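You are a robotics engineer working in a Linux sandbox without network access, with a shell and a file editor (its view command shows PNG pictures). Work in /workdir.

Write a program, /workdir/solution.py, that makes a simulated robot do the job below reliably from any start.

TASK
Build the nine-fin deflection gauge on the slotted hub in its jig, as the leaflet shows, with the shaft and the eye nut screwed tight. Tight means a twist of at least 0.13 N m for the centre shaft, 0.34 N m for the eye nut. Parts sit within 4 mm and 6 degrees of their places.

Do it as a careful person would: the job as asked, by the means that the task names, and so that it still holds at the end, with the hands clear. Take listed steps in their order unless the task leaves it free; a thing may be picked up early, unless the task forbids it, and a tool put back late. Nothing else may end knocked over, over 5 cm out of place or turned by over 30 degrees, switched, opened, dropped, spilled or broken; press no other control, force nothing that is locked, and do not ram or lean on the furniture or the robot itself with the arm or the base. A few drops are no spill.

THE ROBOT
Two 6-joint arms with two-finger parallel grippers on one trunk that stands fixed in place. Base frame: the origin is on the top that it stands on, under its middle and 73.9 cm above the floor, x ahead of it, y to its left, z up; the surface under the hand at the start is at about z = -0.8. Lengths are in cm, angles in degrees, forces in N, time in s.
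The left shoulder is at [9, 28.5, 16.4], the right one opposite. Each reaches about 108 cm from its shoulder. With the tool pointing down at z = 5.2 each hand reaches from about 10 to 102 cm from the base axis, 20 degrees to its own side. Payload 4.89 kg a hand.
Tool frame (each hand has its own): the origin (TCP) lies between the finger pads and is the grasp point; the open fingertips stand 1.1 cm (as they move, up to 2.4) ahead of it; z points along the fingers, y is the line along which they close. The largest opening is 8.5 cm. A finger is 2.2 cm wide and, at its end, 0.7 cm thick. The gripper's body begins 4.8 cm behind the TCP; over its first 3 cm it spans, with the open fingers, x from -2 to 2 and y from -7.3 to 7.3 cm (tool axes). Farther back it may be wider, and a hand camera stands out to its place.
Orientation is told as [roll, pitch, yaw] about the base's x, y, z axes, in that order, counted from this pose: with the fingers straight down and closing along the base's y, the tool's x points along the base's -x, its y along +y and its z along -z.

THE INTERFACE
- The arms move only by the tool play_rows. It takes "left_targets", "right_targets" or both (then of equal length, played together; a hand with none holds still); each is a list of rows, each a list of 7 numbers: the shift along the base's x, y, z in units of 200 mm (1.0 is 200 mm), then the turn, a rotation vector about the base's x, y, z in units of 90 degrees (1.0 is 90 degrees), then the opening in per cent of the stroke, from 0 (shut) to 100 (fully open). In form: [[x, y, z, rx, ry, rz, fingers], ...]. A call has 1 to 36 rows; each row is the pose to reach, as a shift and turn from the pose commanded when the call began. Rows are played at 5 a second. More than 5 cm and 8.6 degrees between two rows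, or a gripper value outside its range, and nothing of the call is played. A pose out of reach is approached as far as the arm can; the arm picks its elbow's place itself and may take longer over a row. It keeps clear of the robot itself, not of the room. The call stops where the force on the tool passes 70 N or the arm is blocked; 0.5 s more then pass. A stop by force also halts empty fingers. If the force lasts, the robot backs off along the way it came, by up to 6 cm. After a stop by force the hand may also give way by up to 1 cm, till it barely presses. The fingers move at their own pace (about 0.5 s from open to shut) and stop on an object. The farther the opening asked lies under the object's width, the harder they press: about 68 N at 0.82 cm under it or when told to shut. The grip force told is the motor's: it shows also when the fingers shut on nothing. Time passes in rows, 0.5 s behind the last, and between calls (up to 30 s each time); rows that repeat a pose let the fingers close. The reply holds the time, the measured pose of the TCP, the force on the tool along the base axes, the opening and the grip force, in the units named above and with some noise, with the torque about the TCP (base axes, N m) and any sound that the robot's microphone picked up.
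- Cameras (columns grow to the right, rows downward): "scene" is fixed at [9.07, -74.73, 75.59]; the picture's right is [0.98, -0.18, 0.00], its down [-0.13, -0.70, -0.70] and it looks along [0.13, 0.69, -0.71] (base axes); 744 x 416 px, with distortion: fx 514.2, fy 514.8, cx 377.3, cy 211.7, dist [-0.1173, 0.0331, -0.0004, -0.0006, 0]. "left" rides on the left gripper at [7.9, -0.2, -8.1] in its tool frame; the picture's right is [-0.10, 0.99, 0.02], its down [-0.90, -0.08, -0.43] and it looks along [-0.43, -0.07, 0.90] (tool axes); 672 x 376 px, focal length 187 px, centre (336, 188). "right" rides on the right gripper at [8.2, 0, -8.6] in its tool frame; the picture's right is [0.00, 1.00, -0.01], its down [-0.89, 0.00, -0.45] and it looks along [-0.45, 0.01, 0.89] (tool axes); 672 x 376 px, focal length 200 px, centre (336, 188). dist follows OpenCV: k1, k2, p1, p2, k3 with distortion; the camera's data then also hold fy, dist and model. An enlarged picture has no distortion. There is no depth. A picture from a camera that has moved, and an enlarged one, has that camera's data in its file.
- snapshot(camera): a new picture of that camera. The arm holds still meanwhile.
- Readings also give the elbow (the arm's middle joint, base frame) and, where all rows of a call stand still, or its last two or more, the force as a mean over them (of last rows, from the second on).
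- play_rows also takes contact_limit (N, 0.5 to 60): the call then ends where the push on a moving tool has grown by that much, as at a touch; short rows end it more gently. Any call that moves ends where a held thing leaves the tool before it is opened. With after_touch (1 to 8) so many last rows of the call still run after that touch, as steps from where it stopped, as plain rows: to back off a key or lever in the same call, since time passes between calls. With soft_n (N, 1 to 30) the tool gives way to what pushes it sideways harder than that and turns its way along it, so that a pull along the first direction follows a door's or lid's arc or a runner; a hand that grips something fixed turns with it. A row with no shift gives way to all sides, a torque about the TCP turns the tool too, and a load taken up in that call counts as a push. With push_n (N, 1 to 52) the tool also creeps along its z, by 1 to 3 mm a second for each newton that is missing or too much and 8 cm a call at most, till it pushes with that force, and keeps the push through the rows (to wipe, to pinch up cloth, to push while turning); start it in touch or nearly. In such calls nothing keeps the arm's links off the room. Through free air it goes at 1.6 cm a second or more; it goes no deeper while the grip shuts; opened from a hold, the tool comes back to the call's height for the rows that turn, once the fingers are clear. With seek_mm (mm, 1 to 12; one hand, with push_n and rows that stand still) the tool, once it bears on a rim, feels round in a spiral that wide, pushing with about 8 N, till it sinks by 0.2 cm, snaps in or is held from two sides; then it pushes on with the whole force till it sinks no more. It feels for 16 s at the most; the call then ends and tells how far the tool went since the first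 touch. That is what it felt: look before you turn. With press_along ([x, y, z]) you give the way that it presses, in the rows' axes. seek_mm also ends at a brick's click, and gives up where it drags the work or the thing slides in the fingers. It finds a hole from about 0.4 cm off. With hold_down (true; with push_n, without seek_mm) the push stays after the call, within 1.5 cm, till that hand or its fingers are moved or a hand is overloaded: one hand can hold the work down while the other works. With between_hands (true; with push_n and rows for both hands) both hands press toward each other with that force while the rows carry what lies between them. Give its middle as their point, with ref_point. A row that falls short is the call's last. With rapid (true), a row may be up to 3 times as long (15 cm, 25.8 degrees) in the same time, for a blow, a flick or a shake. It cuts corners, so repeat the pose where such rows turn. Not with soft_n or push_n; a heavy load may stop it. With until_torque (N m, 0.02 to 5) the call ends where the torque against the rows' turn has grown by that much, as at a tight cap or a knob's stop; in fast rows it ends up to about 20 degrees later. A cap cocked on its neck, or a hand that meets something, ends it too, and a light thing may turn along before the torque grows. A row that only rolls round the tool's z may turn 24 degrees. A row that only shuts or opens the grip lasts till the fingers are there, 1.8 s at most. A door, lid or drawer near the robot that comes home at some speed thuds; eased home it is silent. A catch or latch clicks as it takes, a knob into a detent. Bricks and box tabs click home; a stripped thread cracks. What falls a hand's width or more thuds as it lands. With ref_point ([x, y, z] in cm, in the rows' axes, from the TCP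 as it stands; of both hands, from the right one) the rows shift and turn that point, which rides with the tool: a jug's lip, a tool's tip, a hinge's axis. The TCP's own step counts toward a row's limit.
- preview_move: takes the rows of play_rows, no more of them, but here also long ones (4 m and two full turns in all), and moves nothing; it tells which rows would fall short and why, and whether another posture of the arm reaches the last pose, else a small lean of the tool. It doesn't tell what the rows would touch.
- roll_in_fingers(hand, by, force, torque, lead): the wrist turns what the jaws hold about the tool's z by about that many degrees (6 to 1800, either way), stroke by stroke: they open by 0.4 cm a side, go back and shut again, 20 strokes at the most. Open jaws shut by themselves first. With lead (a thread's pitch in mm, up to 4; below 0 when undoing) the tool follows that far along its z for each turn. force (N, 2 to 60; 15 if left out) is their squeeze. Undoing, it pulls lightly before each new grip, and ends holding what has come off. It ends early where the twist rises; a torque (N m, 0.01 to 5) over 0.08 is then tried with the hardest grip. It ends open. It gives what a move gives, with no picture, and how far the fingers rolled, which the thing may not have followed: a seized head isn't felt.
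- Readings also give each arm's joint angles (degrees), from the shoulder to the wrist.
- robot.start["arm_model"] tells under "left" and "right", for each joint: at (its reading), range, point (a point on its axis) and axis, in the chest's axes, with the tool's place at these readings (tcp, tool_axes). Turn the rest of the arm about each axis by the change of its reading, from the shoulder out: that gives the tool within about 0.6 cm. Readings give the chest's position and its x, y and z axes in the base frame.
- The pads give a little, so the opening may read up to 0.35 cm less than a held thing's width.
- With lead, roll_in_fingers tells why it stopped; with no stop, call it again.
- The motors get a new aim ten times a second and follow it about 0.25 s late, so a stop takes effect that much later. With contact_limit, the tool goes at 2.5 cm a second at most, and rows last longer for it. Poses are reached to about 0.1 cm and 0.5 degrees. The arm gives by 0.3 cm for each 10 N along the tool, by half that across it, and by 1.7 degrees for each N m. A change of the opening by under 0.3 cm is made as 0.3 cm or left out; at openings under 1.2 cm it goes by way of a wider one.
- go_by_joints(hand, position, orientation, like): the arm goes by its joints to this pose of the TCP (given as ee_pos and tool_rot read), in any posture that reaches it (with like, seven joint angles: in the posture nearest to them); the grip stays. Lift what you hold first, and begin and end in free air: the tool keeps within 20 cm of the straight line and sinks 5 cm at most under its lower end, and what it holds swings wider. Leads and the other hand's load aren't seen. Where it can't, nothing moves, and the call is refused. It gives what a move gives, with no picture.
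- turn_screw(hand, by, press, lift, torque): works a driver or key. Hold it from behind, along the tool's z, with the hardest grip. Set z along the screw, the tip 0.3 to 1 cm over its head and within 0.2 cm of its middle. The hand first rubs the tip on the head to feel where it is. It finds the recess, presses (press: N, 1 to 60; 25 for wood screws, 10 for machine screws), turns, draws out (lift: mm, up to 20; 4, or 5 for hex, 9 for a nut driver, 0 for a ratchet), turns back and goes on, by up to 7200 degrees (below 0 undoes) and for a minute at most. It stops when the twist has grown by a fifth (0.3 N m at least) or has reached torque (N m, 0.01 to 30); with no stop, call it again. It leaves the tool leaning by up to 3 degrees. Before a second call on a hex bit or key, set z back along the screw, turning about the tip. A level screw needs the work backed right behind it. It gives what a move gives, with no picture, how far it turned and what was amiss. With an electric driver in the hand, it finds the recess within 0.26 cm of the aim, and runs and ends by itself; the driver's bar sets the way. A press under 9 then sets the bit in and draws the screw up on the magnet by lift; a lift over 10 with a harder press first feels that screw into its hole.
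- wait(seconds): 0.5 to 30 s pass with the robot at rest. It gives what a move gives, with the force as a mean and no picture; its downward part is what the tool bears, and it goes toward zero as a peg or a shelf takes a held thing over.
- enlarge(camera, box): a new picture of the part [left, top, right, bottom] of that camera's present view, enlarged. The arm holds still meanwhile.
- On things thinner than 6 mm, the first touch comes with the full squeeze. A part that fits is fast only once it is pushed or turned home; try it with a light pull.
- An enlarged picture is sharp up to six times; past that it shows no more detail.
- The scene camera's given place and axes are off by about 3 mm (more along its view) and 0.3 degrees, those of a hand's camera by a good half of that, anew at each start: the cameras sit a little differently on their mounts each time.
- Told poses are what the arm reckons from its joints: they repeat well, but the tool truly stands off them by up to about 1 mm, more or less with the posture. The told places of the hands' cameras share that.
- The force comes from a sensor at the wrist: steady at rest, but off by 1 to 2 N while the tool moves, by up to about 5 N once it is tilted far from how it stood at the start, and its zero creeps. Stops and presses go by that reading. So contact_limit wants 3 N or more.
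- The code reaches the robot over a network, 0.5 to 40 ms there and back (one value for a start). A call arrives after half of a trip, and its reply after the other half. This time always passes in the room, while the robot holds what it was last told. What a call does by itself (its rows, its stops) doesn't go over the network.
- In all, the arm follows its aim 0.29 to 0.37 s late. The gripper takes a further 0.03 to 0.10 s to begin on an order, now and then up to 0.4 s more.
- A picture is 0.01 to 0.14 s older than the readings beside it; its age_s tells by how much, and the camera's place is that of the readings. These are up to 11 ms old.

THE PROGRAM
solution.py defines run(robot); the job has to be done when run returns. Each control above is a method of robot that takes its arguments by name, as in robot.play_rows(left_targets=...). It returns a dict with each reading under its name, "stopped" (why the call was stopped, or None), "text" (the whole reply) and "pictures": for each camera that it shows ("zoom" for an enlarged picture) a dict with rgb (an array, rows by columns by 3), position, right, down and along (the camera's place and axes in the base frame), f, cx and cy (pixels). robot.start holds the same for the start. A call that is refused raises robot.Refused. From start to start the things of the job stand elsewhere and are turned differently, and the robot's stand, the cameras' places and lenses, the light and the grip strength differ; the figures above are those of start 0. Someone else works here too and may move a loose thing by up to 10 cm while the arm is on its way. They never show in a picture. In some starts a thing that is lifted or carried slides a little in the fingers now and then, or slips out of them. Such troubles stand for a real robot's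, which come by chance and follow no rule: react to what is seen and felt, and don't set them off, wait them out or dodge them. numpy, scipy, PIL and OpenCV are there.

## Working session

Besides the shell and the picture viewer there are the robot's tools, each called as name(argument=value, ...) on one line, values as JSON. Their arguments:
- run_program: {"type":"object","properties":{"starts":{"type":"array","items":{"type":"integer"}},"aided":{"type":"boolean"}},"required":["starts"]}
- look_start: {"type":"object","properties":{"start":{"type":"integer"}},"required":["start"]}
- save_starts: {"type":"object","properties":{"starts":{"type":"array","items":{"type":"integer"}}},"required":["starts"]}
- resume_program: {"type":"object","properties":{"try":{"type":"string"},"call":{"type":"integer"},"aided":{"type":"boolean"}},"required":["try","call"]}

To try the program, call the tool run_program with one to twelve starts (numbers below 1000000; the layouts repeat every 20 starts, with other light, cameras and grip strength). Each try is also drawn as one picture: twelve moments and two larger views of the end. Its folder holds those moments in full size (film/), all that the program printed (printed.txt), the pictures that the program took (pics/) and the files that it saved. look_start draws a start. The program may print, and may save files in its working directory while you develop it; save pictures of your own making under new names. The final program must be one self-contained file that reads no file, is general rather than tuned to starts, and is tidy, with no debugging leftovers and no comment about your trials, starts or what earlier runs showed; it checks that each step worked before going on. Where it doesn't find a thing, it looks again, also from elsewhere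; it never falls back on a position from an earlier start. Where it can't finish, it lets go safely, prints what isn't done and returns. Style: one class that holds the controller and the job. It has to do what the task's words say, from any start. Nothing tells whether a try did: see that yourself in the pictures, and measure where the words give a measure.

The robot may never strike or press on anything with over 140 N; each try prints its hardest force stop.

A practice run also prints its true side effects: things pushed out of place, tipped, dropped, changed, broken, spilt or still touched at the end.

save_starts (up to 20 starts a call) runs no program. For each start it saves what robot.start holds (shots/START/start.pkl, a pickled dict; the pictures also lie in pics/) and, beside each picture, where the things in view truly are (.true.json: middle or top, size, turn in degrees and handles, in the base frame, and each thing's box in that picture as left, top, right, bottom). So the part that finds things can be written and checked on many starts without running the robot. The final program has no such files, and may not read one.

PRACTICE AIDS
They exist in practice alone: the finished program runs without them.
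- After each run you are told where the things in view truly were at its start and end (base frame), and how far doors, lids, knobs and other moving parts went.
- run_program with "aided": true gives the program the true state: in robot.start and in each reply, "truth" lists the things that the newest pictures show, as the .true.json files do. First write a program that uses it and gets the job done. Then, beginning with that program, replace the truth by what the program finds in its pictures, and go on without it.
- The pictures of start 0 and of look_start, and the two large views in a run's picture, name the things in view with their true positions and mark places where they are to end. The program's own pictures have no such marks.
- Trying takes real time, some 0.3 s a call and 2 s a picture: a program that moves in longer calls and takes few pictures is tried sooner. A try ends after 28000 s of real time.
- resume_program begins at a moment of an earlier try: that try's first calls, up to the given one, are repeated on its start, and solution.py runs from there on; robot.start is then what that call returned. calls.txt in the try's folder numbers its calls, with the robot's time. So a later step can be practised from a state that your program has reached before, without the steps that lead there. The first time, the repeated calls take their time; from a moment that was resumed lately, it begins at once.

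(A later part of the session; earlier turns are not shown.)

```bash
cd /workdir; for n in 123 129; do echo == $n; a=$(grep -n -m1 ' fin: ' runs/022_start$n/log.txt | cut -d: -f1); sed -n "$((a-9)),$((a+9))p" runs/022_start$n/log.txt | grep -v 'stock size\|MOUNT' | cut -c1-200; grep ' fin: \|truth\|    0\.[0-9]* fin.*tilt 90\|limit' runs/022_start$n/log.txt | cut -c1-130 | sed -n 2,14p; done; for n in 120 121 132 130 135 137; do echo == $n; awk '/DROP cap/{f=1} f' runs/022_start$n/log.txt | grep 'DROP\|truth\|cap: \|washer: \|collar: \|nut: \|     0\.\|built\|Stopped' | grep -v slipped | cut -c1-130 | head -n 12; done; grep -c slowly runs/022*/log.txt
```

```text
== 123
 527.8 #244   plan right cost 0.22 [-1. 44. 14.  0.  0.  5.] cam 1.0
 536.4 #247   measure 0.71 fin at [ 50.27 -29.04   7.71] tilt 0.0 yaw -176 | off [-0.03 -0.04  0.01] tilt 0 yaw -176.0
 536.4 #247   plan right cost 0.12 [-1. 44. 14.  0.  0.  5.] cam 1.0
 541.4 #249   measure 0.76 fin at [ 50.28 -29.02   7.79] tilt 0.0 yaw -176 | off [-0.02 -0.02  0.09] tilt 0 yaw -176.0
 547.0 #252   shut 0.52 of 0.53 [-0.5, 0.1, 0.6] 47.9
 551.8 #254    > play_rows ['heard: thud', 'stopped in row 15 (right hand): the held thing left the tool; the commanded pose is now the measured one']
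 574.9 #264   sits 0.06 fin at [37.13 -6.11 13.34] tilt 0.4 yaw -138 | off [-2.57  1.49  1.94] tilt 3 yaw -98.0
 574.9 #264    sits False [-0.09  0.09  1.9 ]
 574.9 #264 fin: it isn't on its seat
 594.9 #274    truth [('gauge fin', [30.5, -5.5, 0.5], 94)]
 594.9 #274  detect fin 1 -> 1
 594.9 #274     0.82 fin at [30.55 -5.48  0.47] tilt 90.0 yaw -43 | off [ 0.05  0.02 -0.03] tilt 94 yaw 47.0
 594.9 #274   plan left cost 0.25 [ -4.  45.  14.   0.   0. -39.] cam 1.0
 616.8 #277   measure 0.67 fin at [49.97 25.7   7.68] tilt 0.0 yaw 137 | off [ 0.07  0.   -0.02] tilt 0 yaw 137.0
 616.8 #277   plan left cost 0.16 [ -4.  45.  13.   0.   0. -39.] cam 1.0
 622.0 #279   measure 0.76 fin at [49.96 25.69  7.71] tilt 0.0 yaw 137 | off [ 0.06 -0.01  0.01] tilt 0 yaw 137.0
 594.9 #274    truth [('gauge fin', [30.5, -5.5, 0.5], 94)]
 594.9 #274     0.82 fin at [30.55 -5.48  0.47] tilt 90.0 yaw -43 | off [ 0.05  0.02 -0.03] tilt 94 yaw 47.0
 732.8 #339 fin: neither hand can get at it
 768.0 #397     0.80 fin at [30.56 -5.52  0.53] tilt 90.0 yaw -43 | off [ 0.06 -0.02  0.03] tilt 94 yaw 47.0
 768.0 #397 fin: neither hand can get at it
 820.9 #456     0.78 fin at [30.57 -5.52  0.51] tilt 90.0 yaw -43 | off [ 0.07 -0.02  0.01] tilt 94 yaw 47.0
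 820.9 #456 fin: neither hand can get at it
 874.3 #515     0.79 fin at [30.58 -5.54  0.55] tilt 90.0 yaw -43 | off [ 0.08 -0.04  0.05] tilt 94 yaw 47.0
 874.3 #515 fin: neither hand can get at it
 926.4 #574     0.79 fin at [30.58 -5.54  0.61] tilt 90.0 yaw -43 | off [ 0.08 -0.04  0.11] tilt 94 yaw 47.0
 926.4 #574 fin: neither hand can get at it
 981.0 #633     0.79 fin at [30.58 -5.53  0.54] tilt 90.0 yaw -43 | off [ 0.08 -0.03  0.04] tilt 94 yaw 47.0
 981.0 #633 fin: neither hand can get at it
== 129
 624.1 #290   sits 0.70 fin at [22.45  8.64  9.71] tilt 0.2 yaw 152 | off [-0.05  0.14 -0.39] tilt 0 yaw 152.0
 624.1 #290    sits True [-0.01  0.07 -0.4 ]
 624.1 #290   plan right cost 0.16 [ 21.  33.  12.   0.   0. -30.] cam 1.0
 633.4 #293   measure 0.64 fin at [ 31.52 -17.77   6.67] tilt 0.0 yaw 171 | off [0.02 0.03 0.07] tilt 0 yaw 171.0
 633.4 #293   plan right cost 0.06 [ 21.  33.  12.   0.   0. -30.] cam 1.0
 638.6 #295   measure 0.69 fin at [ 31.54 -17.81   6.82] tilt 0.0 yaw 171 | off [ 0.04 -0.01  0.22] tilt 0 yaw 171.0
 644.6 #298   shut 0.48 of 0.47 [-0.1, 0.0, 0.9] 42.5
 647.6 #300    > play_rows ['stopped in row 5 (right hand): the held thing left the tool; the commanded pose is now the measured one']
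 647.6 #300 fin: it slipped out of the fingers
 667.4 #311    truth [('gauge fin', [18.0, -15.5, 1.3], 90)]
 667.4 #311  detect fin 1 -> 0
 667.4 #311   plan right cost 0.83 [ 69.  74.  12.   0.   0. 155.] cam -1.0
 687.2 #313   measure 0.68 fin at [20.17 31.37  6.49] tilt 0.0 yaw -137 | off [-0.03  0.07 -0.11] tilt 0 yaw -137.0
 687.2 #313   plan right cost 0.83 [ 69.  74.  12.   0.   0. 154.] cam -1.0
 694.4 #316   measure 0.68 fin at [20.16 31.36  6.54] tilt 0.0 yaw -137 | off [-0.04  0.06 -0.06] tilt 0 yaw -137.0
 700.2 #319   shut 0.48 of 0.47 [0.0, 0.1, 0.8] 42.2
 667.4 #311    truth [('gauge fin', [18.0, -15.5, 1.3], 90)]
 761.0 #389     0.59 fin at [57.94 60.85 -0.65] tilt 90.0 yaw -79 | off [ 30.44  50.25 -10.75] tilt 0 yaw 72.0
 789.0 #395 fin: it isn't where it seemed to be
 799.9 #402 fin: the arm didn't get there
 801.1 #403    > play_rows ['stopped in row 4 (left hand): the force on the tool passed its limit at 71 N (the readings are from a
 836.0 #460     0.58 fin at [57.94 60.82 -0.65] tilt 90.0 yaw -79 | off [ 30.44  50.22 -10.75] tilt 0 yaw 72.0
 865.5 #466 fin: it isn't where it seemed to be
 873.5 #475    truth [('gauge fin', [18.0, -15.5, 1.3], 90)]
 889.9 #477 fin: it isn't where it seemed to be
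 896.6 #485    truth [('gauge fin', [18.0, -15.5, 1.3], 90)]
 896.6 #485 fin: neither hand can get at it
 942.1 #544     0.59 fin at [57.97 60.86 -0.66] tilt 90.0 yaw -78 | off [ 30.47  50.26 -10.76] tilt 0 yaw 72.0
 971.7 #550 fin: it isn't where it seemed to be
== 120
 712.3 #328 DROP cap row 8/15 [15.25 13.1  28.86]
 732.9 #341    truth [('nose cap', [6.0, 10.3, 1.2], 180)]
 732.9 #341     0.59 cap at [ 5.97 10.29  3.03] tilt 0.0 yaw 0 | off [-0.03 -0.01  1.83] tilt 180 yaw 115.0
 748.5 #349 nose cap: the fingers didn't close on it
 770.2 #359 nose cap: the fingers didn't close on it
 798.5 #371 nose cap: the fingers didn't close on it
 800.1 #372 nose cap: it can't be taken from there
 848.0 #434     0.53 cap at [ 6.03 10.34  3.02] tilt 0.0 yaw 0 | off [0.03 0.04 1.82] tilt 180 yaw 115.0
 874.8 #443 nose cap: the fingers didn't close on it
 892.0 #452 nose cap: the fingers didn't close on it
 918.9 #464 nose cap: the fingers didn't close on it
 920.3 #465 nose cap: it can't be taken from there
== 121
 682.9 #334 DROP cap row 11/16 [33.93  2.96 28.44]
 709.6 #346 nose cap: it isn't on its seat
 728.5 #356    truth [('nose cap', [15.5, 30.6, 1.9], 176)]
 764.2 #413     0.45 cap at [15.53 30.73  3.17] tilt 0.0 yaw 0
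 789.5 #423 nose cap: the fingers didn't close on it
 810.1 #433 nose cap: the fingers didn't close on it
 830.7 #439 nose cap: the arm didn't get there
 832.3 #440 nose cap: it can't be taken from there
 872.4 #500     0.44 cap at [16.01 30.7   1.78] tilt 0.0 yaw 0
 882.4 #503 nose cap: it isn't where it seemed to be
 894.6 #508 nose cap: the arm was stopped on its way
 908.6 #529 nose cap: the arm didn't get there
== 132
 768.0 #351 DROP cap row 10/16 [23.92 -2.03 27.26]
 797.0 #365    truth [('nose cap', [59.0, -208.9, -65.2], 130)]
 931.5 #540 Stopped: the nose cap isn't to be seen. Not fitted: 1 nose cap, 1 brass washer, 1 red collar, 1 eye nut
== 130
 721.2 #323 DROP cap row 4/17 [20.22 16.03 24.7 ]
 743.1 #337    truth [('nose cap', [20.1, 15.2, 1.1], 0)]
 743.1 #337     0.70 cap at [20.09 15.2   1.06] tilt 0.0 yaw 0 | off [-0.01  0.   -0.04] tilt 0 yaw -55.0
 816.1 #371 DROP washer row 6/27 [53.19 -2.52 29.56]
 839.0 #384    truth [('brass washer', [54.5, -3.1, -0.7], 0)]
 839.0 #384     0.76 washer at [54.46 -3.05 -0.65] tilt 0.0 yaw 0 | off [-0.04  0.05  0.05] tilt 0 yaw 156.0
 922.2 #425 DROP collar row 10/17 [47.62 -5.69 29.72]
 943.7 #438    truth [('red collar', [51.1, -6.3, -0.5], 0)]
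 943.7 #438     0.88 collar at [51.14 -6.26 -0.46] tilt 0.0 yaw 0 | off [0.04 0.04 0.04] tilt 0 yaw -159.0
1031.2 #489 DROP nut row 8/19 [31.69  9.53 31.66]
1052.4 #502    truth [('eye nut', [32.3, 14.6, 0.1], 102)]
1052.4 #502     0.66 nut at [32.24 14.58 -0.  ] tilt 101.5 yaw 31 | off [-0.06 -0.02 -0.1 ] tilt 102 yaw 127.0
== 135
 769.8 #342 DROP cap row 7/15 [19.01  5.19 26.73]
 790.6 #355    truth [('nose cap', [19.0, 5.2, 1.1], 0)]
 790.6 #355     0.64 cap at [19.    5.19  1.2 ] tilt 0.0 yaw 0 | off [ 0.   -0.01  0.1 ] tilt 0 yaw -167.0
 851.9 #388 DROP washer row 5/15 [40.15  6.84 27.71]
 872.5 #401    truth [('brass washer', [40.2, 6.8, -0.4], 0)]
 872.5 #401     0.71 washer at [40.1   6.84 -0.37] tilt 0.0 yaw 0 | off [-0.1   0.04  0.03] tilt 0 yaw 179.0
 940.9 #441 DROP collar row 10/15 [31.03 -2.9  27.84]
 999.2 #474 DROP nut row 4/22 [ 21.83 -12.35  29.32]
1021.5 #487    truth [('eye nut', [16.3, -12.7, 0.2], 102)]
1021.5 #487     0.66 nut at [ 16.14 -12.6    0.33] tilt 101.5 yaw -46 | off [-0.16  0.1   0.13] tilt 102 yaw -136.0
1320.3 #650 The gauge is built, with the shaft and the eye nut tight.
== 137
 766.9 #352 DROP cap row 8/17 [59.79 -1.76 33.32]
 792.6 #365    truth [('nose cap', [59.8, -1.7, 1.4], 0)]
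 792.6 #365     0.65 cap at [59.74 -1.59  1.55] tilt 0.0 yaw 0 | off [-0.06  0.11  0.15] tilt 0 yaw -77.0
 866.6 #401 DROP washer row 23/33 [ 45.27 -25.39  33.8 ]
 889.9 #415    truth [('brass washer', [45.2, -25.2, 2.4], 0)]
 889.9 #415     0.71 washer at [ 45.15 -25.16   2.35] tilt 0.0 yaw 0 | off [-0.05  0.04 -0.05] tilt 0 yaw 14.0
 952.9 #453 DROP collar row 4/21 [ 22.87 -27.08  22.39]
 976.3 #467    truth []
 976.3 #467     0.82 collar at [ 18.35 -28.65  -0.47] tilt 0.0 yaw 0
1069.2 #521 DROP nut row 0/18 [23.74 11.55 33.24]
1092.4 #534    truth [('eye nut', [12.5, -20.8, 0.1], 100)]
1092.4 #534     0.66 nut at [ 12.56 -20.82  -0.22] tilt 101.5 yaw -64 | off [ 0.06 -0.02 -0.32] tilt 100 yaw 26.0
runs/022_start120/log.txt:4
runs/022_start121/log.txt:0
runs/022_start123/log.txt:0
runs/022_start129/log.txt:9
runs/022_start130/log.txt:1
runs/022_start132/log.txt:0
runs/022_start135/log.txt:0
runs/022_start137/log.txt:0
```

```bash
cd /workdir && cat dev/build.sh && wc -l dev/p*.py && cat dev/p1.py
```

```text
#!/bin/bash
# build.sh -> final; build.sh dbg [try call [steps]] -> debug build
cd /workdir
python - "$@" <<'P'
import sys,os
s='\n\n\n'.join(open(f'dev/p{i}.py').read().rstrip() for i in range(1,6))+'\n'
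a=sys.argv[1:]
if a: s+=open('dev/dbg.py').read()+'RESUME=%r\nSTEPS=%s\n'%((a[1],int(a[2])) if a[1:] else None,a[3] if a[3:] else 99)
if a: s+='DROPS=%r\nSEED=%s\n'%(os.environ.get('DROPS','').split(),os.environ.get('SEED',0))
open('solution.py','w').write(s); compile(s,'s','exec')
P
  216 dev/p1.py
  295 dev/p2.py
  203 dev/p3.py
  211 dev/p4.py
  736 dev/p5.py
 1661 total
"""Builds the nine-fin deflection gauge: shaft, nine fins, nose cap, washer, collar, eye nut.

Lengths are in cm and angles in degrees.  A thing is a drawing of a part together with a place,
a turn and a size; it is found by laying the drawing's edges over the hand cameras' pictures.
"""
from contextlib import suppress
from functools import partial
from itertools import compress, groupby, pairwise, product
from types import SimpleNamespace as Record

import cv2
import numpy as np
from scipy import ndimage
from scipy.spatial.transform import Rotation

cv2.setNumThreads(1)

# ---------------------------------------------------------------- geometry

AXES = np.eye(3)
AHEAD, LEFT, UP = AXES
LEVEL = np.array([1., 1., 0.])


def norm(v):
    return np.linalg.norm(v, axis=-1)


def unit(v):
    return v / (norm(v)[..., None] + 1e-12)


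def wrap(angle):
    return (angle + 180) % 360 - 180


def heading(angle):
    a = np.radians(angle)
    return np.stack([np.cos(a), np.sin(a), 0 * a], -1)


def bearing(v):
    return np.degrees(np.arctan2(v[..., 1], v[..., 0]))


def turn(axis, angle=1.):
    return Rotation.from_rotvec(np.multiply.outer(angle, axis), degrees=True).as_matrix()


def turn_of(R):
    return Rotation.from_matrix(R).as_rotvec(degrees=True)


def frame(z, x):
    """The axes with this z whose x lies nearest to the given one."""
    z = unit(z)
    x = unit(x - z * (x @ z))
    return np.stack([x, np.cross(z, x), z], 1)


def lattice(reach, step):
    """Level shifts that fill a disc."""
    line = np.arange(-round(reach / step), round(reach / step) + 1) * step
    return np.array([(x, y, 0.) for x in line for y in line if np.hypot(x, y) <= reach + 1e-6])


# ---------------------------------------------------------------- drawings of the parts

GRAIN = 0.02
SPACING = 0.2


def strung(a, b):
    """Evenly spaced points between two corners."""
    count = max(1, round(norm(b - a) / SPACING))
    return a + np.outer((np.arange(count) + .5) / count, b - a)


def solid(profile, thickness=None, smooth=False, R=AXES, p=(0, 0, 0)):
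    """An anticlockwise x-z profile, revolved about z or, given a thickness, drawn out along y.

    creases holds (point, tangent, normal, normal) and skin (point, normal, half facet) rows.
    """
    corners = np.array([(x, 0., z) for x, z in profile])
    following = np.roll(corners, -1, 0)
    normals = unit(np.cross(LEFT, following - corners))
    creases, skin = [], []
    for a, b, normal, before in zip(corners, following, normals, np.roll(normals, 1, 0)):
        if thickness:
            half = LEFT * thickness / 2
            creases += [(q, LEFT, normal, before) for q in strung(a - half, a + half)]
            creases += [(q + s * half, unit(b - a), normal, s * LEFT) for q in strung(a, b) for s in (1, -1)]
            continue
        count = max(round(2 * np.pi * max(a[0], .5) / SPACING), 1)
        if smooth:
            skin += [(Z @ (a + b) / 2, Z @ normal, Z @ unit(b - a) * np.tan(np.pi / len(corners)))
                     for Z in turn(UP, np.arange(count) * 360 / count)]
            continue
        if a[0] > 0:
            creases += [(Z @ a, Z @ LEFT, Z @ normal, Z @ before) for Z in turn(UP, np.arange(count) * 360 / count)]
        if abs(normal[0]) > .9 and min(a[0], b[0]) > 0 and normal[0] > 0:
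            skin += [(Z @ q, Z @ normal, Z @ LEFT * np.tan(np.pi / 45))
                     for Z in turn(UP, np.arange(45) * 8.) for q in strung(a, b)]
    low = corners[:, ::2].min(0) - 2 * GRAIN - (0 if thickness else .2, 0)
    drawn = corners[:, ::2] - np.outer((corners[:, 0] == 0) & (not thickness), (.2, 0))
    cells = np.round((drawn - low) / GRAIN).astype(np.int32)
    filled = cv2.fillPoly(np.zeros(cells.max(0)[::-1] + 3, np.uint8), [cells], 1)
    creases, skin = np.reshape(creases, (-1, 4, 3)) @ R.T, np.reshape(skin, (-1, 3, 3)) @ R.T
    creases[:, 0] += p
    skin[:, 0] += p
    return Record(creases=creases, skin=skin, filled=cv2.erode(filled, None, iterations=2), low=low,
                  thickness=thickness, R=R, p=np.array(p, float))


def within(body, points):
    q = (points - body.p) @ body.R
    across = q[..., 0] if body.thickness else np.hypot(q[..., 0], q[..., 1])
    rows, columns = body.filled.shape
    row = np.clip((q[..., 2] - body.low[1]) / GRAIN + .5, 0, rows - 1).astype(int)
    column = np.clip((across - body.low[0]) / GRAIN + .5, 0, columns - 1).astype(int)
    inside = body.filled[row, column] > 0
    return inside & (abs(q[..., 1]) < body.thickness / 2 - GRAIN) if body.thickness else inside


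def drawing(*bodies, marks=()):
    creases = np.concatenate([b.creases for b in bodies] + [np.reshape(marks, (-1, 4, 3))])
    skin = np.concatenate([b.skin for b in bodies])
    points = np.concatenate([creases[:, 0], skin[:, 0]])
    return Record(bodies=bodies, creases=creases, skin=skin,
                  box=np.array(list(product(*zip(points.min(0), points.max(0))))))


def slot_marks():
    """The rims and the throats of the hub's nine chamfered slots."""
    marks = []
    for Z, (grow, z) in product(turn(UP, np.arange(9) * 40.), ((0, -.15), (.15, 0))):
        corners = np.array([(x, y * (.3 + grow), z) for x, y in
                            ((2.1, -1), (4.42 + grow, -1), (4.42 + grow, 1), (2.1, 1), (2.1, -1))])
        for a, b in list(zip(corners, corners[1:]))[:3 if grow else 4]:
            marks += [(Z @ q, Z @ unit(b - a), UP, UP) for q in strung(a, b)]
    return marks


def ring(bore, radius, height):
    return drawing(solid([(bore, 0), (radius, 0), (radius, height), (bore, height)]))


def plate(length, width, height, posts):
    """A slab with round posts on it, each given by its place, its radius and its top."""
    return drawing(solid([(-length / 2, 0), (length / 2, 0), (length / 2, height), (-length / 2, height)], thickness=width),
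                   *[solid([(0, height), (r, height), (r, top), (0, top)], p=(x, y, 0)) for x, y, r, top in posts])


HUB_HEIGHT, STUD_HEIGHT = 6.27, 2.17
BOARD_HEIGHT, RACK_FLOOR, RACK_HEIGHT = 1.15, .75, 2.6
SHAFT_HEIGHT, FIN_HEIGHT, TAB_HEIGHT, FIN_WIDTH = 16.8, 14.26, 1.81, 5.15
EYE_HEIGHT, EYE_RADIUS = 3.57, 1.8
FIN_END = [(0, 0), (2.25, 0), (2.25, TAB_HEIGHT), (3.4, TAB_HEIGHT), (FIN_WIDTH, 3.87)]
DRAWINGS = {
    'hub': drawing(solid([(0, -2), (5.58, -2), (5.58, -.13), (5.45, 0), (1.58, 0), (1.58, .65), (.5, .65),
                          (.5, STUD_HEIGHT), (0, STUD_HEIGHT)]), marks=slot_marks()),
    'shaft': drawing(solid([(0, 0), (1.275, 0), (1.275, 11.6), (.745, 11.6), (.745, 15.23), (.49, 15.4),
                            (.45, SHAFT_HEIGHT), (0, SHAFT_HEIGHT)])),
    'fin': drawing(solid(FIN_END + [(x, FIN_HEIGHT - z) for x, z in FIN_END[::-1]], thickness=.53)),
    'cap': drawing(solid([(.78, 0), (5.58, 0), (5.58, 1.85), (4.95, 2.4), (1.6, 2.4), (1.6, 4.1), (.78, 4.1)])),
    'washer': ring(.78, 1.72, .5),
    'collar': ring(.78, 2.05, .9),
    'nut': drawing(solid([(.5, 0), (1.37, 0), (1.37, 1.4), (.5, 1.4)]),
                   solid([(EYE_RADIUS + .485 * c, .485 * s) for c, s, _ in heading(np.arange(36) * 10.)],
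                         smooth=True, R=turn(AHEAD, 90.), p=(0, 0, EYE_HEIGHT))),
    'jig': plate(10.4, 14.8, .97, [(x, y, .75, 1.1) for x in (-4.2, 4.2) for y in (-6.3, 6.3)]),
    'board': plate(24.6, 6.85, BOARD_HEIGHT, [(side * x, 0, r, 2.1) for side in (1, -1) for x, r in ((2.95, .6), (9.2, .4))]),
}


def thing(kind, p, R, size):
    return Record(kind=kind, p=np.array(p, float), R=R, size=np.array(size, float))


def moved(part, shift=0., R=AXES):
    return thing(part.kind, part.p + shift, R @ part.R, part.size)


def at(part, points):
    """Where points of the drawing lie in the room."""
    return part.p + (np.asarray(points) * part.size) @ part.R.T


def local(part, points):
    return (points - part.p) @ part.R / part.size


RAY = np.r_[.08, .16, .3:4:.2, 4:18:.4]


def hidden(points, eye, part):
    """Which of these points the part hides from the eye."""
    start = local(part, points)
    probes = start[:, None] + RAY[:, None] * unit(local(part, eye) - start)[:, None]
    return np.any([within(body, probes).any(1) for body in DRAWINGS[part.kind].bodies], 0)


def outline(part, eye):
    """Points and tangents of the part's edges as seen from the eye."""
    creases, skin = DRAWINGS[part.kind].creases, DRAWINGS[part.kind].skin
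    origin = local(part, eye)
    creases = creases[np.einsum('nkj,nj->nk', creases[:, 2:], unit(origin - creases[:, 0])).max(1) > .04]
    sight = unit(origin - skin[:, 0])
    grazed = abs((skin[:, 1] * sight).sum(1)) < abs((skin[:, 2] * sight).sum(1))
    points = np.concatenate([creases[:, 0], skin[grazed, 0]])
    tangents = np.concatenate([creases[:, 1], np.cross(skin[grazed, 1], skin[grazed, 2])])
    sunk = np.r_[(creases[:, 2] == creases[:, 3]).all(1), np.zeros(grazed.sum())]
    seen = ~hidden(at(part, points + .15 * np.outer(sunk, UP)), eye, part)
    return at(part, points[seen]), unit((tangents[seen] * part.size) @ part.R.T)
```

```bash
cd /workdir && cat dev/p2.py
```

```text
# ---------------------------------------------------------------- pictures

def view_of(picture, hand, tool):
    told = np.stack([picture['right'], picture['down'], picture['along']], 1)
    eye = np.array(picture['position'], float)
    return Record(rgb=picture['rgb'], f=picture['f'], centre=np.array([picture['cx'], picture['cy']]) - .5,
                  told_eye=eye, told_axes=told, eye=eye, axes=told, hand=hand, tool=tool, blind=np.zeros((0, 4)))


def remount(view, error):
    """Corrects the camera's told place by a shift and a turn in the tool's axes and a shift of the arm."""
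    view.eye = view.told_eye + view.tool @ error[:3] + error[6:]
    view.axes = turn(view.tool @ error[3:6]) @ view.told_axes


def project(view, points):
    q = ((points - view.eye) @ view.axes).astype(np.float32)
    return q[..., :2] * np.float32(view.f) / np.maximum(q[..., 2:], 1e-3) + view.centre.astype(np.float32)


def shown(view, pixels, margin=2):
    height, width = view.rgb.shape[:2]
    x, y = pixels[..., 0], pixels[..., 1]
    return (x > margin) & (y > margin) & (x < width - 1 - margin) & (y < height - 1 - margin)


def sample(image, pixels):
    flat = pixels.reshape(len(pixels), -1, 2)
    return cv2.remap(image, flat, None, cv2.INTER_LINEAR).reshape(pixels.shape[:-1] + image.shape[2:])


def blur(image, sigma):
    return cv2.GaussianBlur(image, (0, 0), sigma)


def tones(rgb):
    """The colours, mixed and scaled so that the wood's grain and the noise make steps of about one."""
    image = blur(np.sqrt(rgb.astype(np.float32) + 8), .7)
    steps = np.concatenate([(image[1::3, ::3] - image[:-1:3, ::3]).reshape(-1, 3),
                            (image[::3, 1::3] - image[::3, :-1:3]).reshape(-1, 3)])
    calm = steps[norm(steps) <= np.percentile(norm(steps), 80)]
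    spread, mix = np.linalg.eigh(calm.T @ calm / len(calm))
    return cv2.transform(image, (mix / np.sqrt(spread + .02 * spread.max() + 1e-6)).T)


def edge_field(tone):
    """For each pixel twice the direction across its edge, as a vector that is 1 long on a clear edge."""
    dx, dy = (cv2.Sobel(tone, cv2.CV_32F, *order, scale=1 / 8) for order in ((1, 0), (0, 1)))
    xx, yy, xy = (cv2.transform(a, np.ones((1, 3))) for a in (dx * dx, dy * dy, dx * dy))
    return np.dstack([xx - yy, 2 * xy]) / (xx + yy + 12)[..., None]


def cut(views, part, margin):
    """The pieces of these views that show the part, made ready for measuring."""
    pieces = []
    for view in views:
        corners = at(part, DRAWINGS[part.kind].box)
        depth = (corners - view.eye) @ view.axes[:, 2]
        pixels, pixel = project(view, corners), depth.mean() / view.f
        if depth.min() < 2:
            continue
        low = np.maximum(pixels.min(0) - (margin + 2) / pixel, 0).astype(int)
        high = np.minimum(pixels.max(0) + (margin + 2) / pixel, view.rgb.shape[1::-1]).astype(int)
        if (high - low).min() > 16 and shown(view, pixels).sum() >= 2:
            piece = Record(**vars(view))
            piece.rgb, piece.centre, piece.pixel = view.rgb[low[1]:high[1], low[0]:high[0]], view.centre - low, pixel
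            piece.tone = tones(piece.rgb)
            piece.field = edge_field(piece.tone)
            pieces.append(piece)
    return pieces


def seen_edges(part, view, others=()):
    """Points on the part's edges that the view can show, their tangents and the ways across them."""
    points, tangents = outline(part, view.eye)
    sight = unit(points - view.eye)
    across = np.cross(tangents, sight)
    keep = shown(view, project(view, points)) & (norm(across) > (np.arange(len(points)) * .618) % 1 * .8 + .05)
    balls = view.blind[:, :3] - view.eye
    along = sight @ balls.T
    keep &= ~((norm(balls) ** 2 - along ** 2 < view.blind[:, 3] ** 2) & (along > 0)
              & (along < norm(points - view.eye)[:, None])).any(1)
    for other in others:
        keep[keep] = ~hidden(points[keep], view.eye, other)
    return points[keep], tangents[keep], unit(across[keep])


def likeness(part, pieces, shifts=np.zeros((1, 3)), others=(), step=0.):
    """For each shift of the part, the share of its edges that the pictures show."""
    total, count = np.zeros(len(shifts)), 20
    for view in pieces:
        points, tangents, _ = seen_edges(part, view, others)
        if len(points):
            dx, dy = unit(project(view, points + .1 * tangents) - project(view, points)).T
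            field = blur(view.field, max(.5 * step / view.pixel, .3))
            found = sample(field, project(view, points + shifts[:, None]))
            total -= found[..., 0] @ (dx * dx - dy * dy) + found[..., 1] @ (2 * dx * dy)
            count += len(points)
    return total / count


def search(guesses, pieces, shifts, step, others=()):
    """The guess and shift that the pictures bear out best."""
    scores = np.array([likeness(guess, pieces, shifts, others, step) for guess in guesses])
    which, where = np.unravel_index(scores.argmax(), scores.shape)
    return moved(guesses[which], shifts[where])


def edge_offsets(view, points, tangents, across, reach):
    """How far across each point the picture's edge lies, and how clear it is."""
    step = max(reach / 6, .7 * view.pixel)
    offsets = np.arange(-7.5, 8) * step
    probes = (points[:, None, None] + offsets[:, None, None] * across[:, None, None]
              + np.array([-.07, 0, .07])[:, None] * tangents[:, None, None])
    rise = norm(np.diff(sample(view.tone, project(view, probes)).mean(2), axis=1))
    middle = np.arange(-6, 7) * step
    before, here, after = rise[:, :-2], rise[:, 1:-1], rise[:, 2:]
    clear = here ** 2 / (here ** 2 + 12 * step / view.pixel) * (here >= before) * (here > after)
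    best = (clear * np.sqrt(np.sqrt(here)) * np.exp(-(middle / max(reach, 2 * view.pixel)) ** 2 * 2)).argmax(1)
    pick = np.arange(len(points)), best
    fine = .5 * (after - before)[pick] / np.maximum((2 * here - before - after)[pick], 1e-6)
    return middle[best] + np.clip(fine, -.5, .5) * step, clear[pick]


def fit(part, pieces, slack, reach=.4, others=(), axes=AXES):
    """Lays the part's edges on those in the pictures.

    slack tells how far it may shift along and turn about the axes, and grow in width and height.
    """
    slack, gone = np.r_[slack, np.zeros(8 - len(slack))], np.zeros(8)
    for reach in np.r_[np.geomspace(reach, .08, 5), .08]:
        middle = at(part, DRAWINGS[part.kind].box.mean(0))
        rows, offsets, weights, widths = [], [], [], []
        for view in pieces:
            points, tangents, across = seen_edges(part, view, others)
            if len(points):
                offset, clear = edge_offsets(view, points, tangents, across, reach)
                growth = (points - part.p) @ part.R * (across @ part.R)
                rows.append(np.c_[across @ axes, np.radians(np.cross(points - middle, across) @ axes),
                                  growth[:, :2].sum(1), growth[:, 2]] * slack)
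                offsets.append(offset)
                weights.append(clear / (.05 ** 2 + (3 * view.pixel) ** 2))
                widths.append(np.full(len(points), max(reach / 2, view.pixel)))
        if not rows:
            break
        rows, offsets, weights, widths = map(np.concatenate, (rows, offsets, weights, widths))
        step = np.zeros(8)
        for _ in range(4):
            weighted = rows.T * weights / (1 + ((offsets - rows @ step) / widths) ** 2) ** 2
            step = np.linalg.solve(weighted @ rows + np.eye(8), weighted @ offsets - gone)
        gone += step
        step *= slack
        R = turn(axes @ step[3:6])
        part = thing(part.kind, middle + axes @ step[:3] + R @ (part.p - middle), R @ part.R,
                     part.size * (1 + step[[6, 6, 7]]))
    return part


def mounting_error(sightings):
    """The camera's mounting error under which the (view, place) sightings of one thing agree.

    The thing's true place and its size against the assumed one are given along with it.
    """
    slack = np.r_[np.repeat([.2, .15, .15, 10], 3), .1]
    mean = np.mean([place for _, place in sightings], 0)
    rows, gaps = [], []
    for view, place in sightings:
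        ray = place - view.eye
        swing = np.radians(np.cross(AXES, ray).T)
        weight = (AXES - .85 * np.outer(unit(ray), unit(ray))) / .02
        rows.append(weight @ np.c_[view.tool, swing @ view.tool, swing, -AXES, ray] * slack)
        gaps.append(weight @ (mean - place))
    rows, gaps = np.concatenate(rows), np.concatenate(gaps)
    solved = np.linalg.solve(rows.T @ rows + np.eye(len(slack)), rows.T @ gaps) * slack
    return solved[:6], mean + solved[9:12], 1 + solved[12]


def calibration(views, hub, error):
    """The camera's error and the hub, bettered until these all-round views of the hub agree."""
    for reach, rises in ((1.5, (-2, -1, 0, 1, 2)), (.3, (0,))):
        pieces, guesses = cut(views, hub, reach), [moved(hub, z * UP) for z in rises]
        alone = [fit(search(guesses, [piece], lattice(reach, .15), .15), [piece], [1, 1, 1, 0, 0, 5], .3) for piece in pieces]
        sightings = [(piece, seen.p) for piece, seen in zip(pieces, alone) if likeness(seen, [piece])[0] > .5]
        if len(sightings) < 5:
            raise RuntimeError("that isn't the hub")
        step, place, scale = mounting_error(sightings)
        error, hub = error + np.r_[step, 0, 0, 0], thing('hub', place, hub.R, hub.size * (scale, scale, 1))
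        for view in pieces + views:
            remount(view, error)
    return error, fit(hub, pieces[:4], [1, 1, 1, 0, 0, 5, .05])


# ---------------------------------------------------------------- searching the whole bench

CORNER, EXTENT = np.array([-20., -72., 0.]), np.array([104, 140, 50])
FINE = 8


def unblocked(view):
    """The pixels that the robot itself doesn't cover."""
    mask = np.zeros(view.rgb.shape[:2], np.uint8)
    mask[2:-2, 2:-2] = 1
    rim = heading(np.arange(12) * 30.)
    for ball in view.blind:
        sight = ball[:3] - view.eye
        if sight @ view.axes[:, 2] > ball[3] + .3:
            pixels = project(view, ball[:3] + 1.1 * ball[3] * rim @ frame(sight, view.axes[:, 0]).T)
            cv2.fillConvexPoly(mask, np.clip(pixels, -9999, 9999).astype(np.int32), 0)
    return mask


def from_above(view, image, corner, cells, scale=FINE):
    """The image redrawn on the level plane through the corner; columns run along x, rows along y."""
    lens = np.array([[view.f, 0, view.centre[0]], [0, view.f, view.centre[1]], [0, 0, 1]])
    plane = lens @ view.axes.T @ np.c_[AHEAD / scale, LEFT / scale, corner - view.eye]
    return cv2.warpPerspective(image, plane, tuple(map(int, cells)), flags=cv2.INTER_LINEAR | cv2.WARP_INVERSE_MAP)


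def footprint(view, z):
    """The part of the bench's plan that the view shows at this height: its corner, size and slices."""
    height, width = view.rgb.shape[:2]
    rays = np.c_[(np.array(list(product((0, width), (0, height)))) - view.centre) / view.f, np.ones(4)] @ view.axes.T
    spots = (view.eye + rays * (z - view.eye[2]) / np.minimum(rays[:, 2:], -.2) - CORNER)[:, :2] * FINE
    low = np.clip(spots.min(0), 0, EXTENT[:2] * FINE - 8).astype(int)
    high = np.clip(spots.max(0), low + 8, EXTENT[:2] * FINE).astype(int)
    return np.r_[CORNER[:2] + low / FINE, z], high - low, np.s_[low[1]:high[1], low[0]:high[0]]


def plan_fields(views, heights):
    """For each height, the edges that the views agree on."""
    total = np.zeros((len(heights), *EXTENT[1::-1] * FINE, 3), np.float32)
    for view in views:
        tone, mask = tones(view.rgb), view.unblocked
        for layer, z in zip(total, heights):
            corner, cells, place = footprint(view, z)
            valid = cv2.erode(from_above(view, mask, corner, cells), None, iterations=2)
            layer[place] += np.dstack([edge_field(from_above(view, tone, corner, cells)) * valid[..., None], valid])
    return total[..., :2] / (total[..., 2:] + 1)


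def peaks(score, count, apart):
    """The cells of the highest summits of a map, as (row, column)."""
    top = np.argwhere((score == cv2.dilate(score, np.ones((2 * apart + 1,) * 2))) & (score > 0))
    return top[np.argsort(-score[tuple(top.T)])[:count]]


def candidates(views, guesses, heights, count):
    """The places where the edges that a guess has at these heights show best."""
    fields, best, which = plan_fields(views, heights), 0, 0
    for index, guess in enumerate(guesses):
        points, tangents = outline(guess, guess.p + (1, 1, 300))
        cells = np.round((points - guess.p)[:, 1::-1] * FINE).astype(int)
        half, twice, score, used = abs(cells).max() + 2, heading(2 * bearing(tangents)), 0, 0
        for field, z in zip(fields, heights):
            near = (abs(points[:, 2] - z) < .6) & (abs(tangents[:, 2]) < .5)
            used += near.sum()
            for channel in (0, 1):
                kernel = np.zeros((2 * half + 1,) * 2, np.float32)
                np.add.at(kernel, tuple((cells[near] + half).T), -twice[near, channel])
                score = score + cv2.filter2D(field[..., channel], -1, blur(kernel, .6), borderType=cv2.BORDER_CONSTANT)
        which, best = np.where(score / used > best, index, which), np.maximum(best, score / used)
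    return [moved(guesses[which[row, column]], (CORNER + (column / FINE, row / FINE, 0)) * LEVEL)
            for row, column in peaks(best, count, FINE)]


def hub_candidates(views):
    """Places with a nine-fold pattern of dark slots, the clearest first."""
    x, y = np.meshgrid(*[np.arange(-4 * FINE, 4 * FINE + 1) / FINE] * 2)
    band = (abs(np.hypot(x, y) - 3.1) < .8).astype(np.float32)
    wave = band / band.sum() * np.exp(9j * np.arctan2(y, x))
    found = []
    for view in views:
        corner, cells, _ = footprint(view, HUB_HEIGHT - .5)
        dark = -np.log(from_above(view, cv2.cvtColor(view.rgb, cv2.COLOR_RGB2GRAY), corner, cells) + np.float32(15))
        swing = cv2.filter2D(dark, -1, wave.real) + 1j * cv2.filter2D(dark, -1, wave.imag)
        mean, square = (cv2.filter2D(a, -1, band / band.sum()) for a in (dark, dark * dark))
        score = abs(swing) / np.sqrt(abs(square - mean * mean) + .01)
        for row, column in peaks(score, 1, FINE):
            found.append((score[row, column], thing('hub', corner + (column / FINE, row / FINE, 0),
                                                    turn(UP, np.angle(swing[row, column], deg=True) / 9), (.95, .95, 1))))
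    return [hub for _, hub in sorted(found, key=lambda pair: -pair[0])]


def bench_height(views, middle, span):
    """The height at which the views show the same grain of the wood round this point."""
    greys = [np.log(cv2.cvtColor(view.rgb, cv2.COLOR_RGB2GRAY) + np.float32(15)) for view in views]
    grains = [np.tanh((blur(grey, 1) - blur(grey, 5)) * 30) * view.unblocked for grey, view in zip(greys, views)]
    heights, scores = middle[2] + np.arange(-span, span, .05), []
    for z in heights:
        plans = np.array([from_above(view, grain, np.r_[middle[:2] - 16, z], (320, 320), 10)
                          for view, grain in zip(views, grains)])
        scores.append((plans.sum(0) ** 2 - (plans ** 2).sum(0)).sum())
    return heights[np.argmax(scores)]
```

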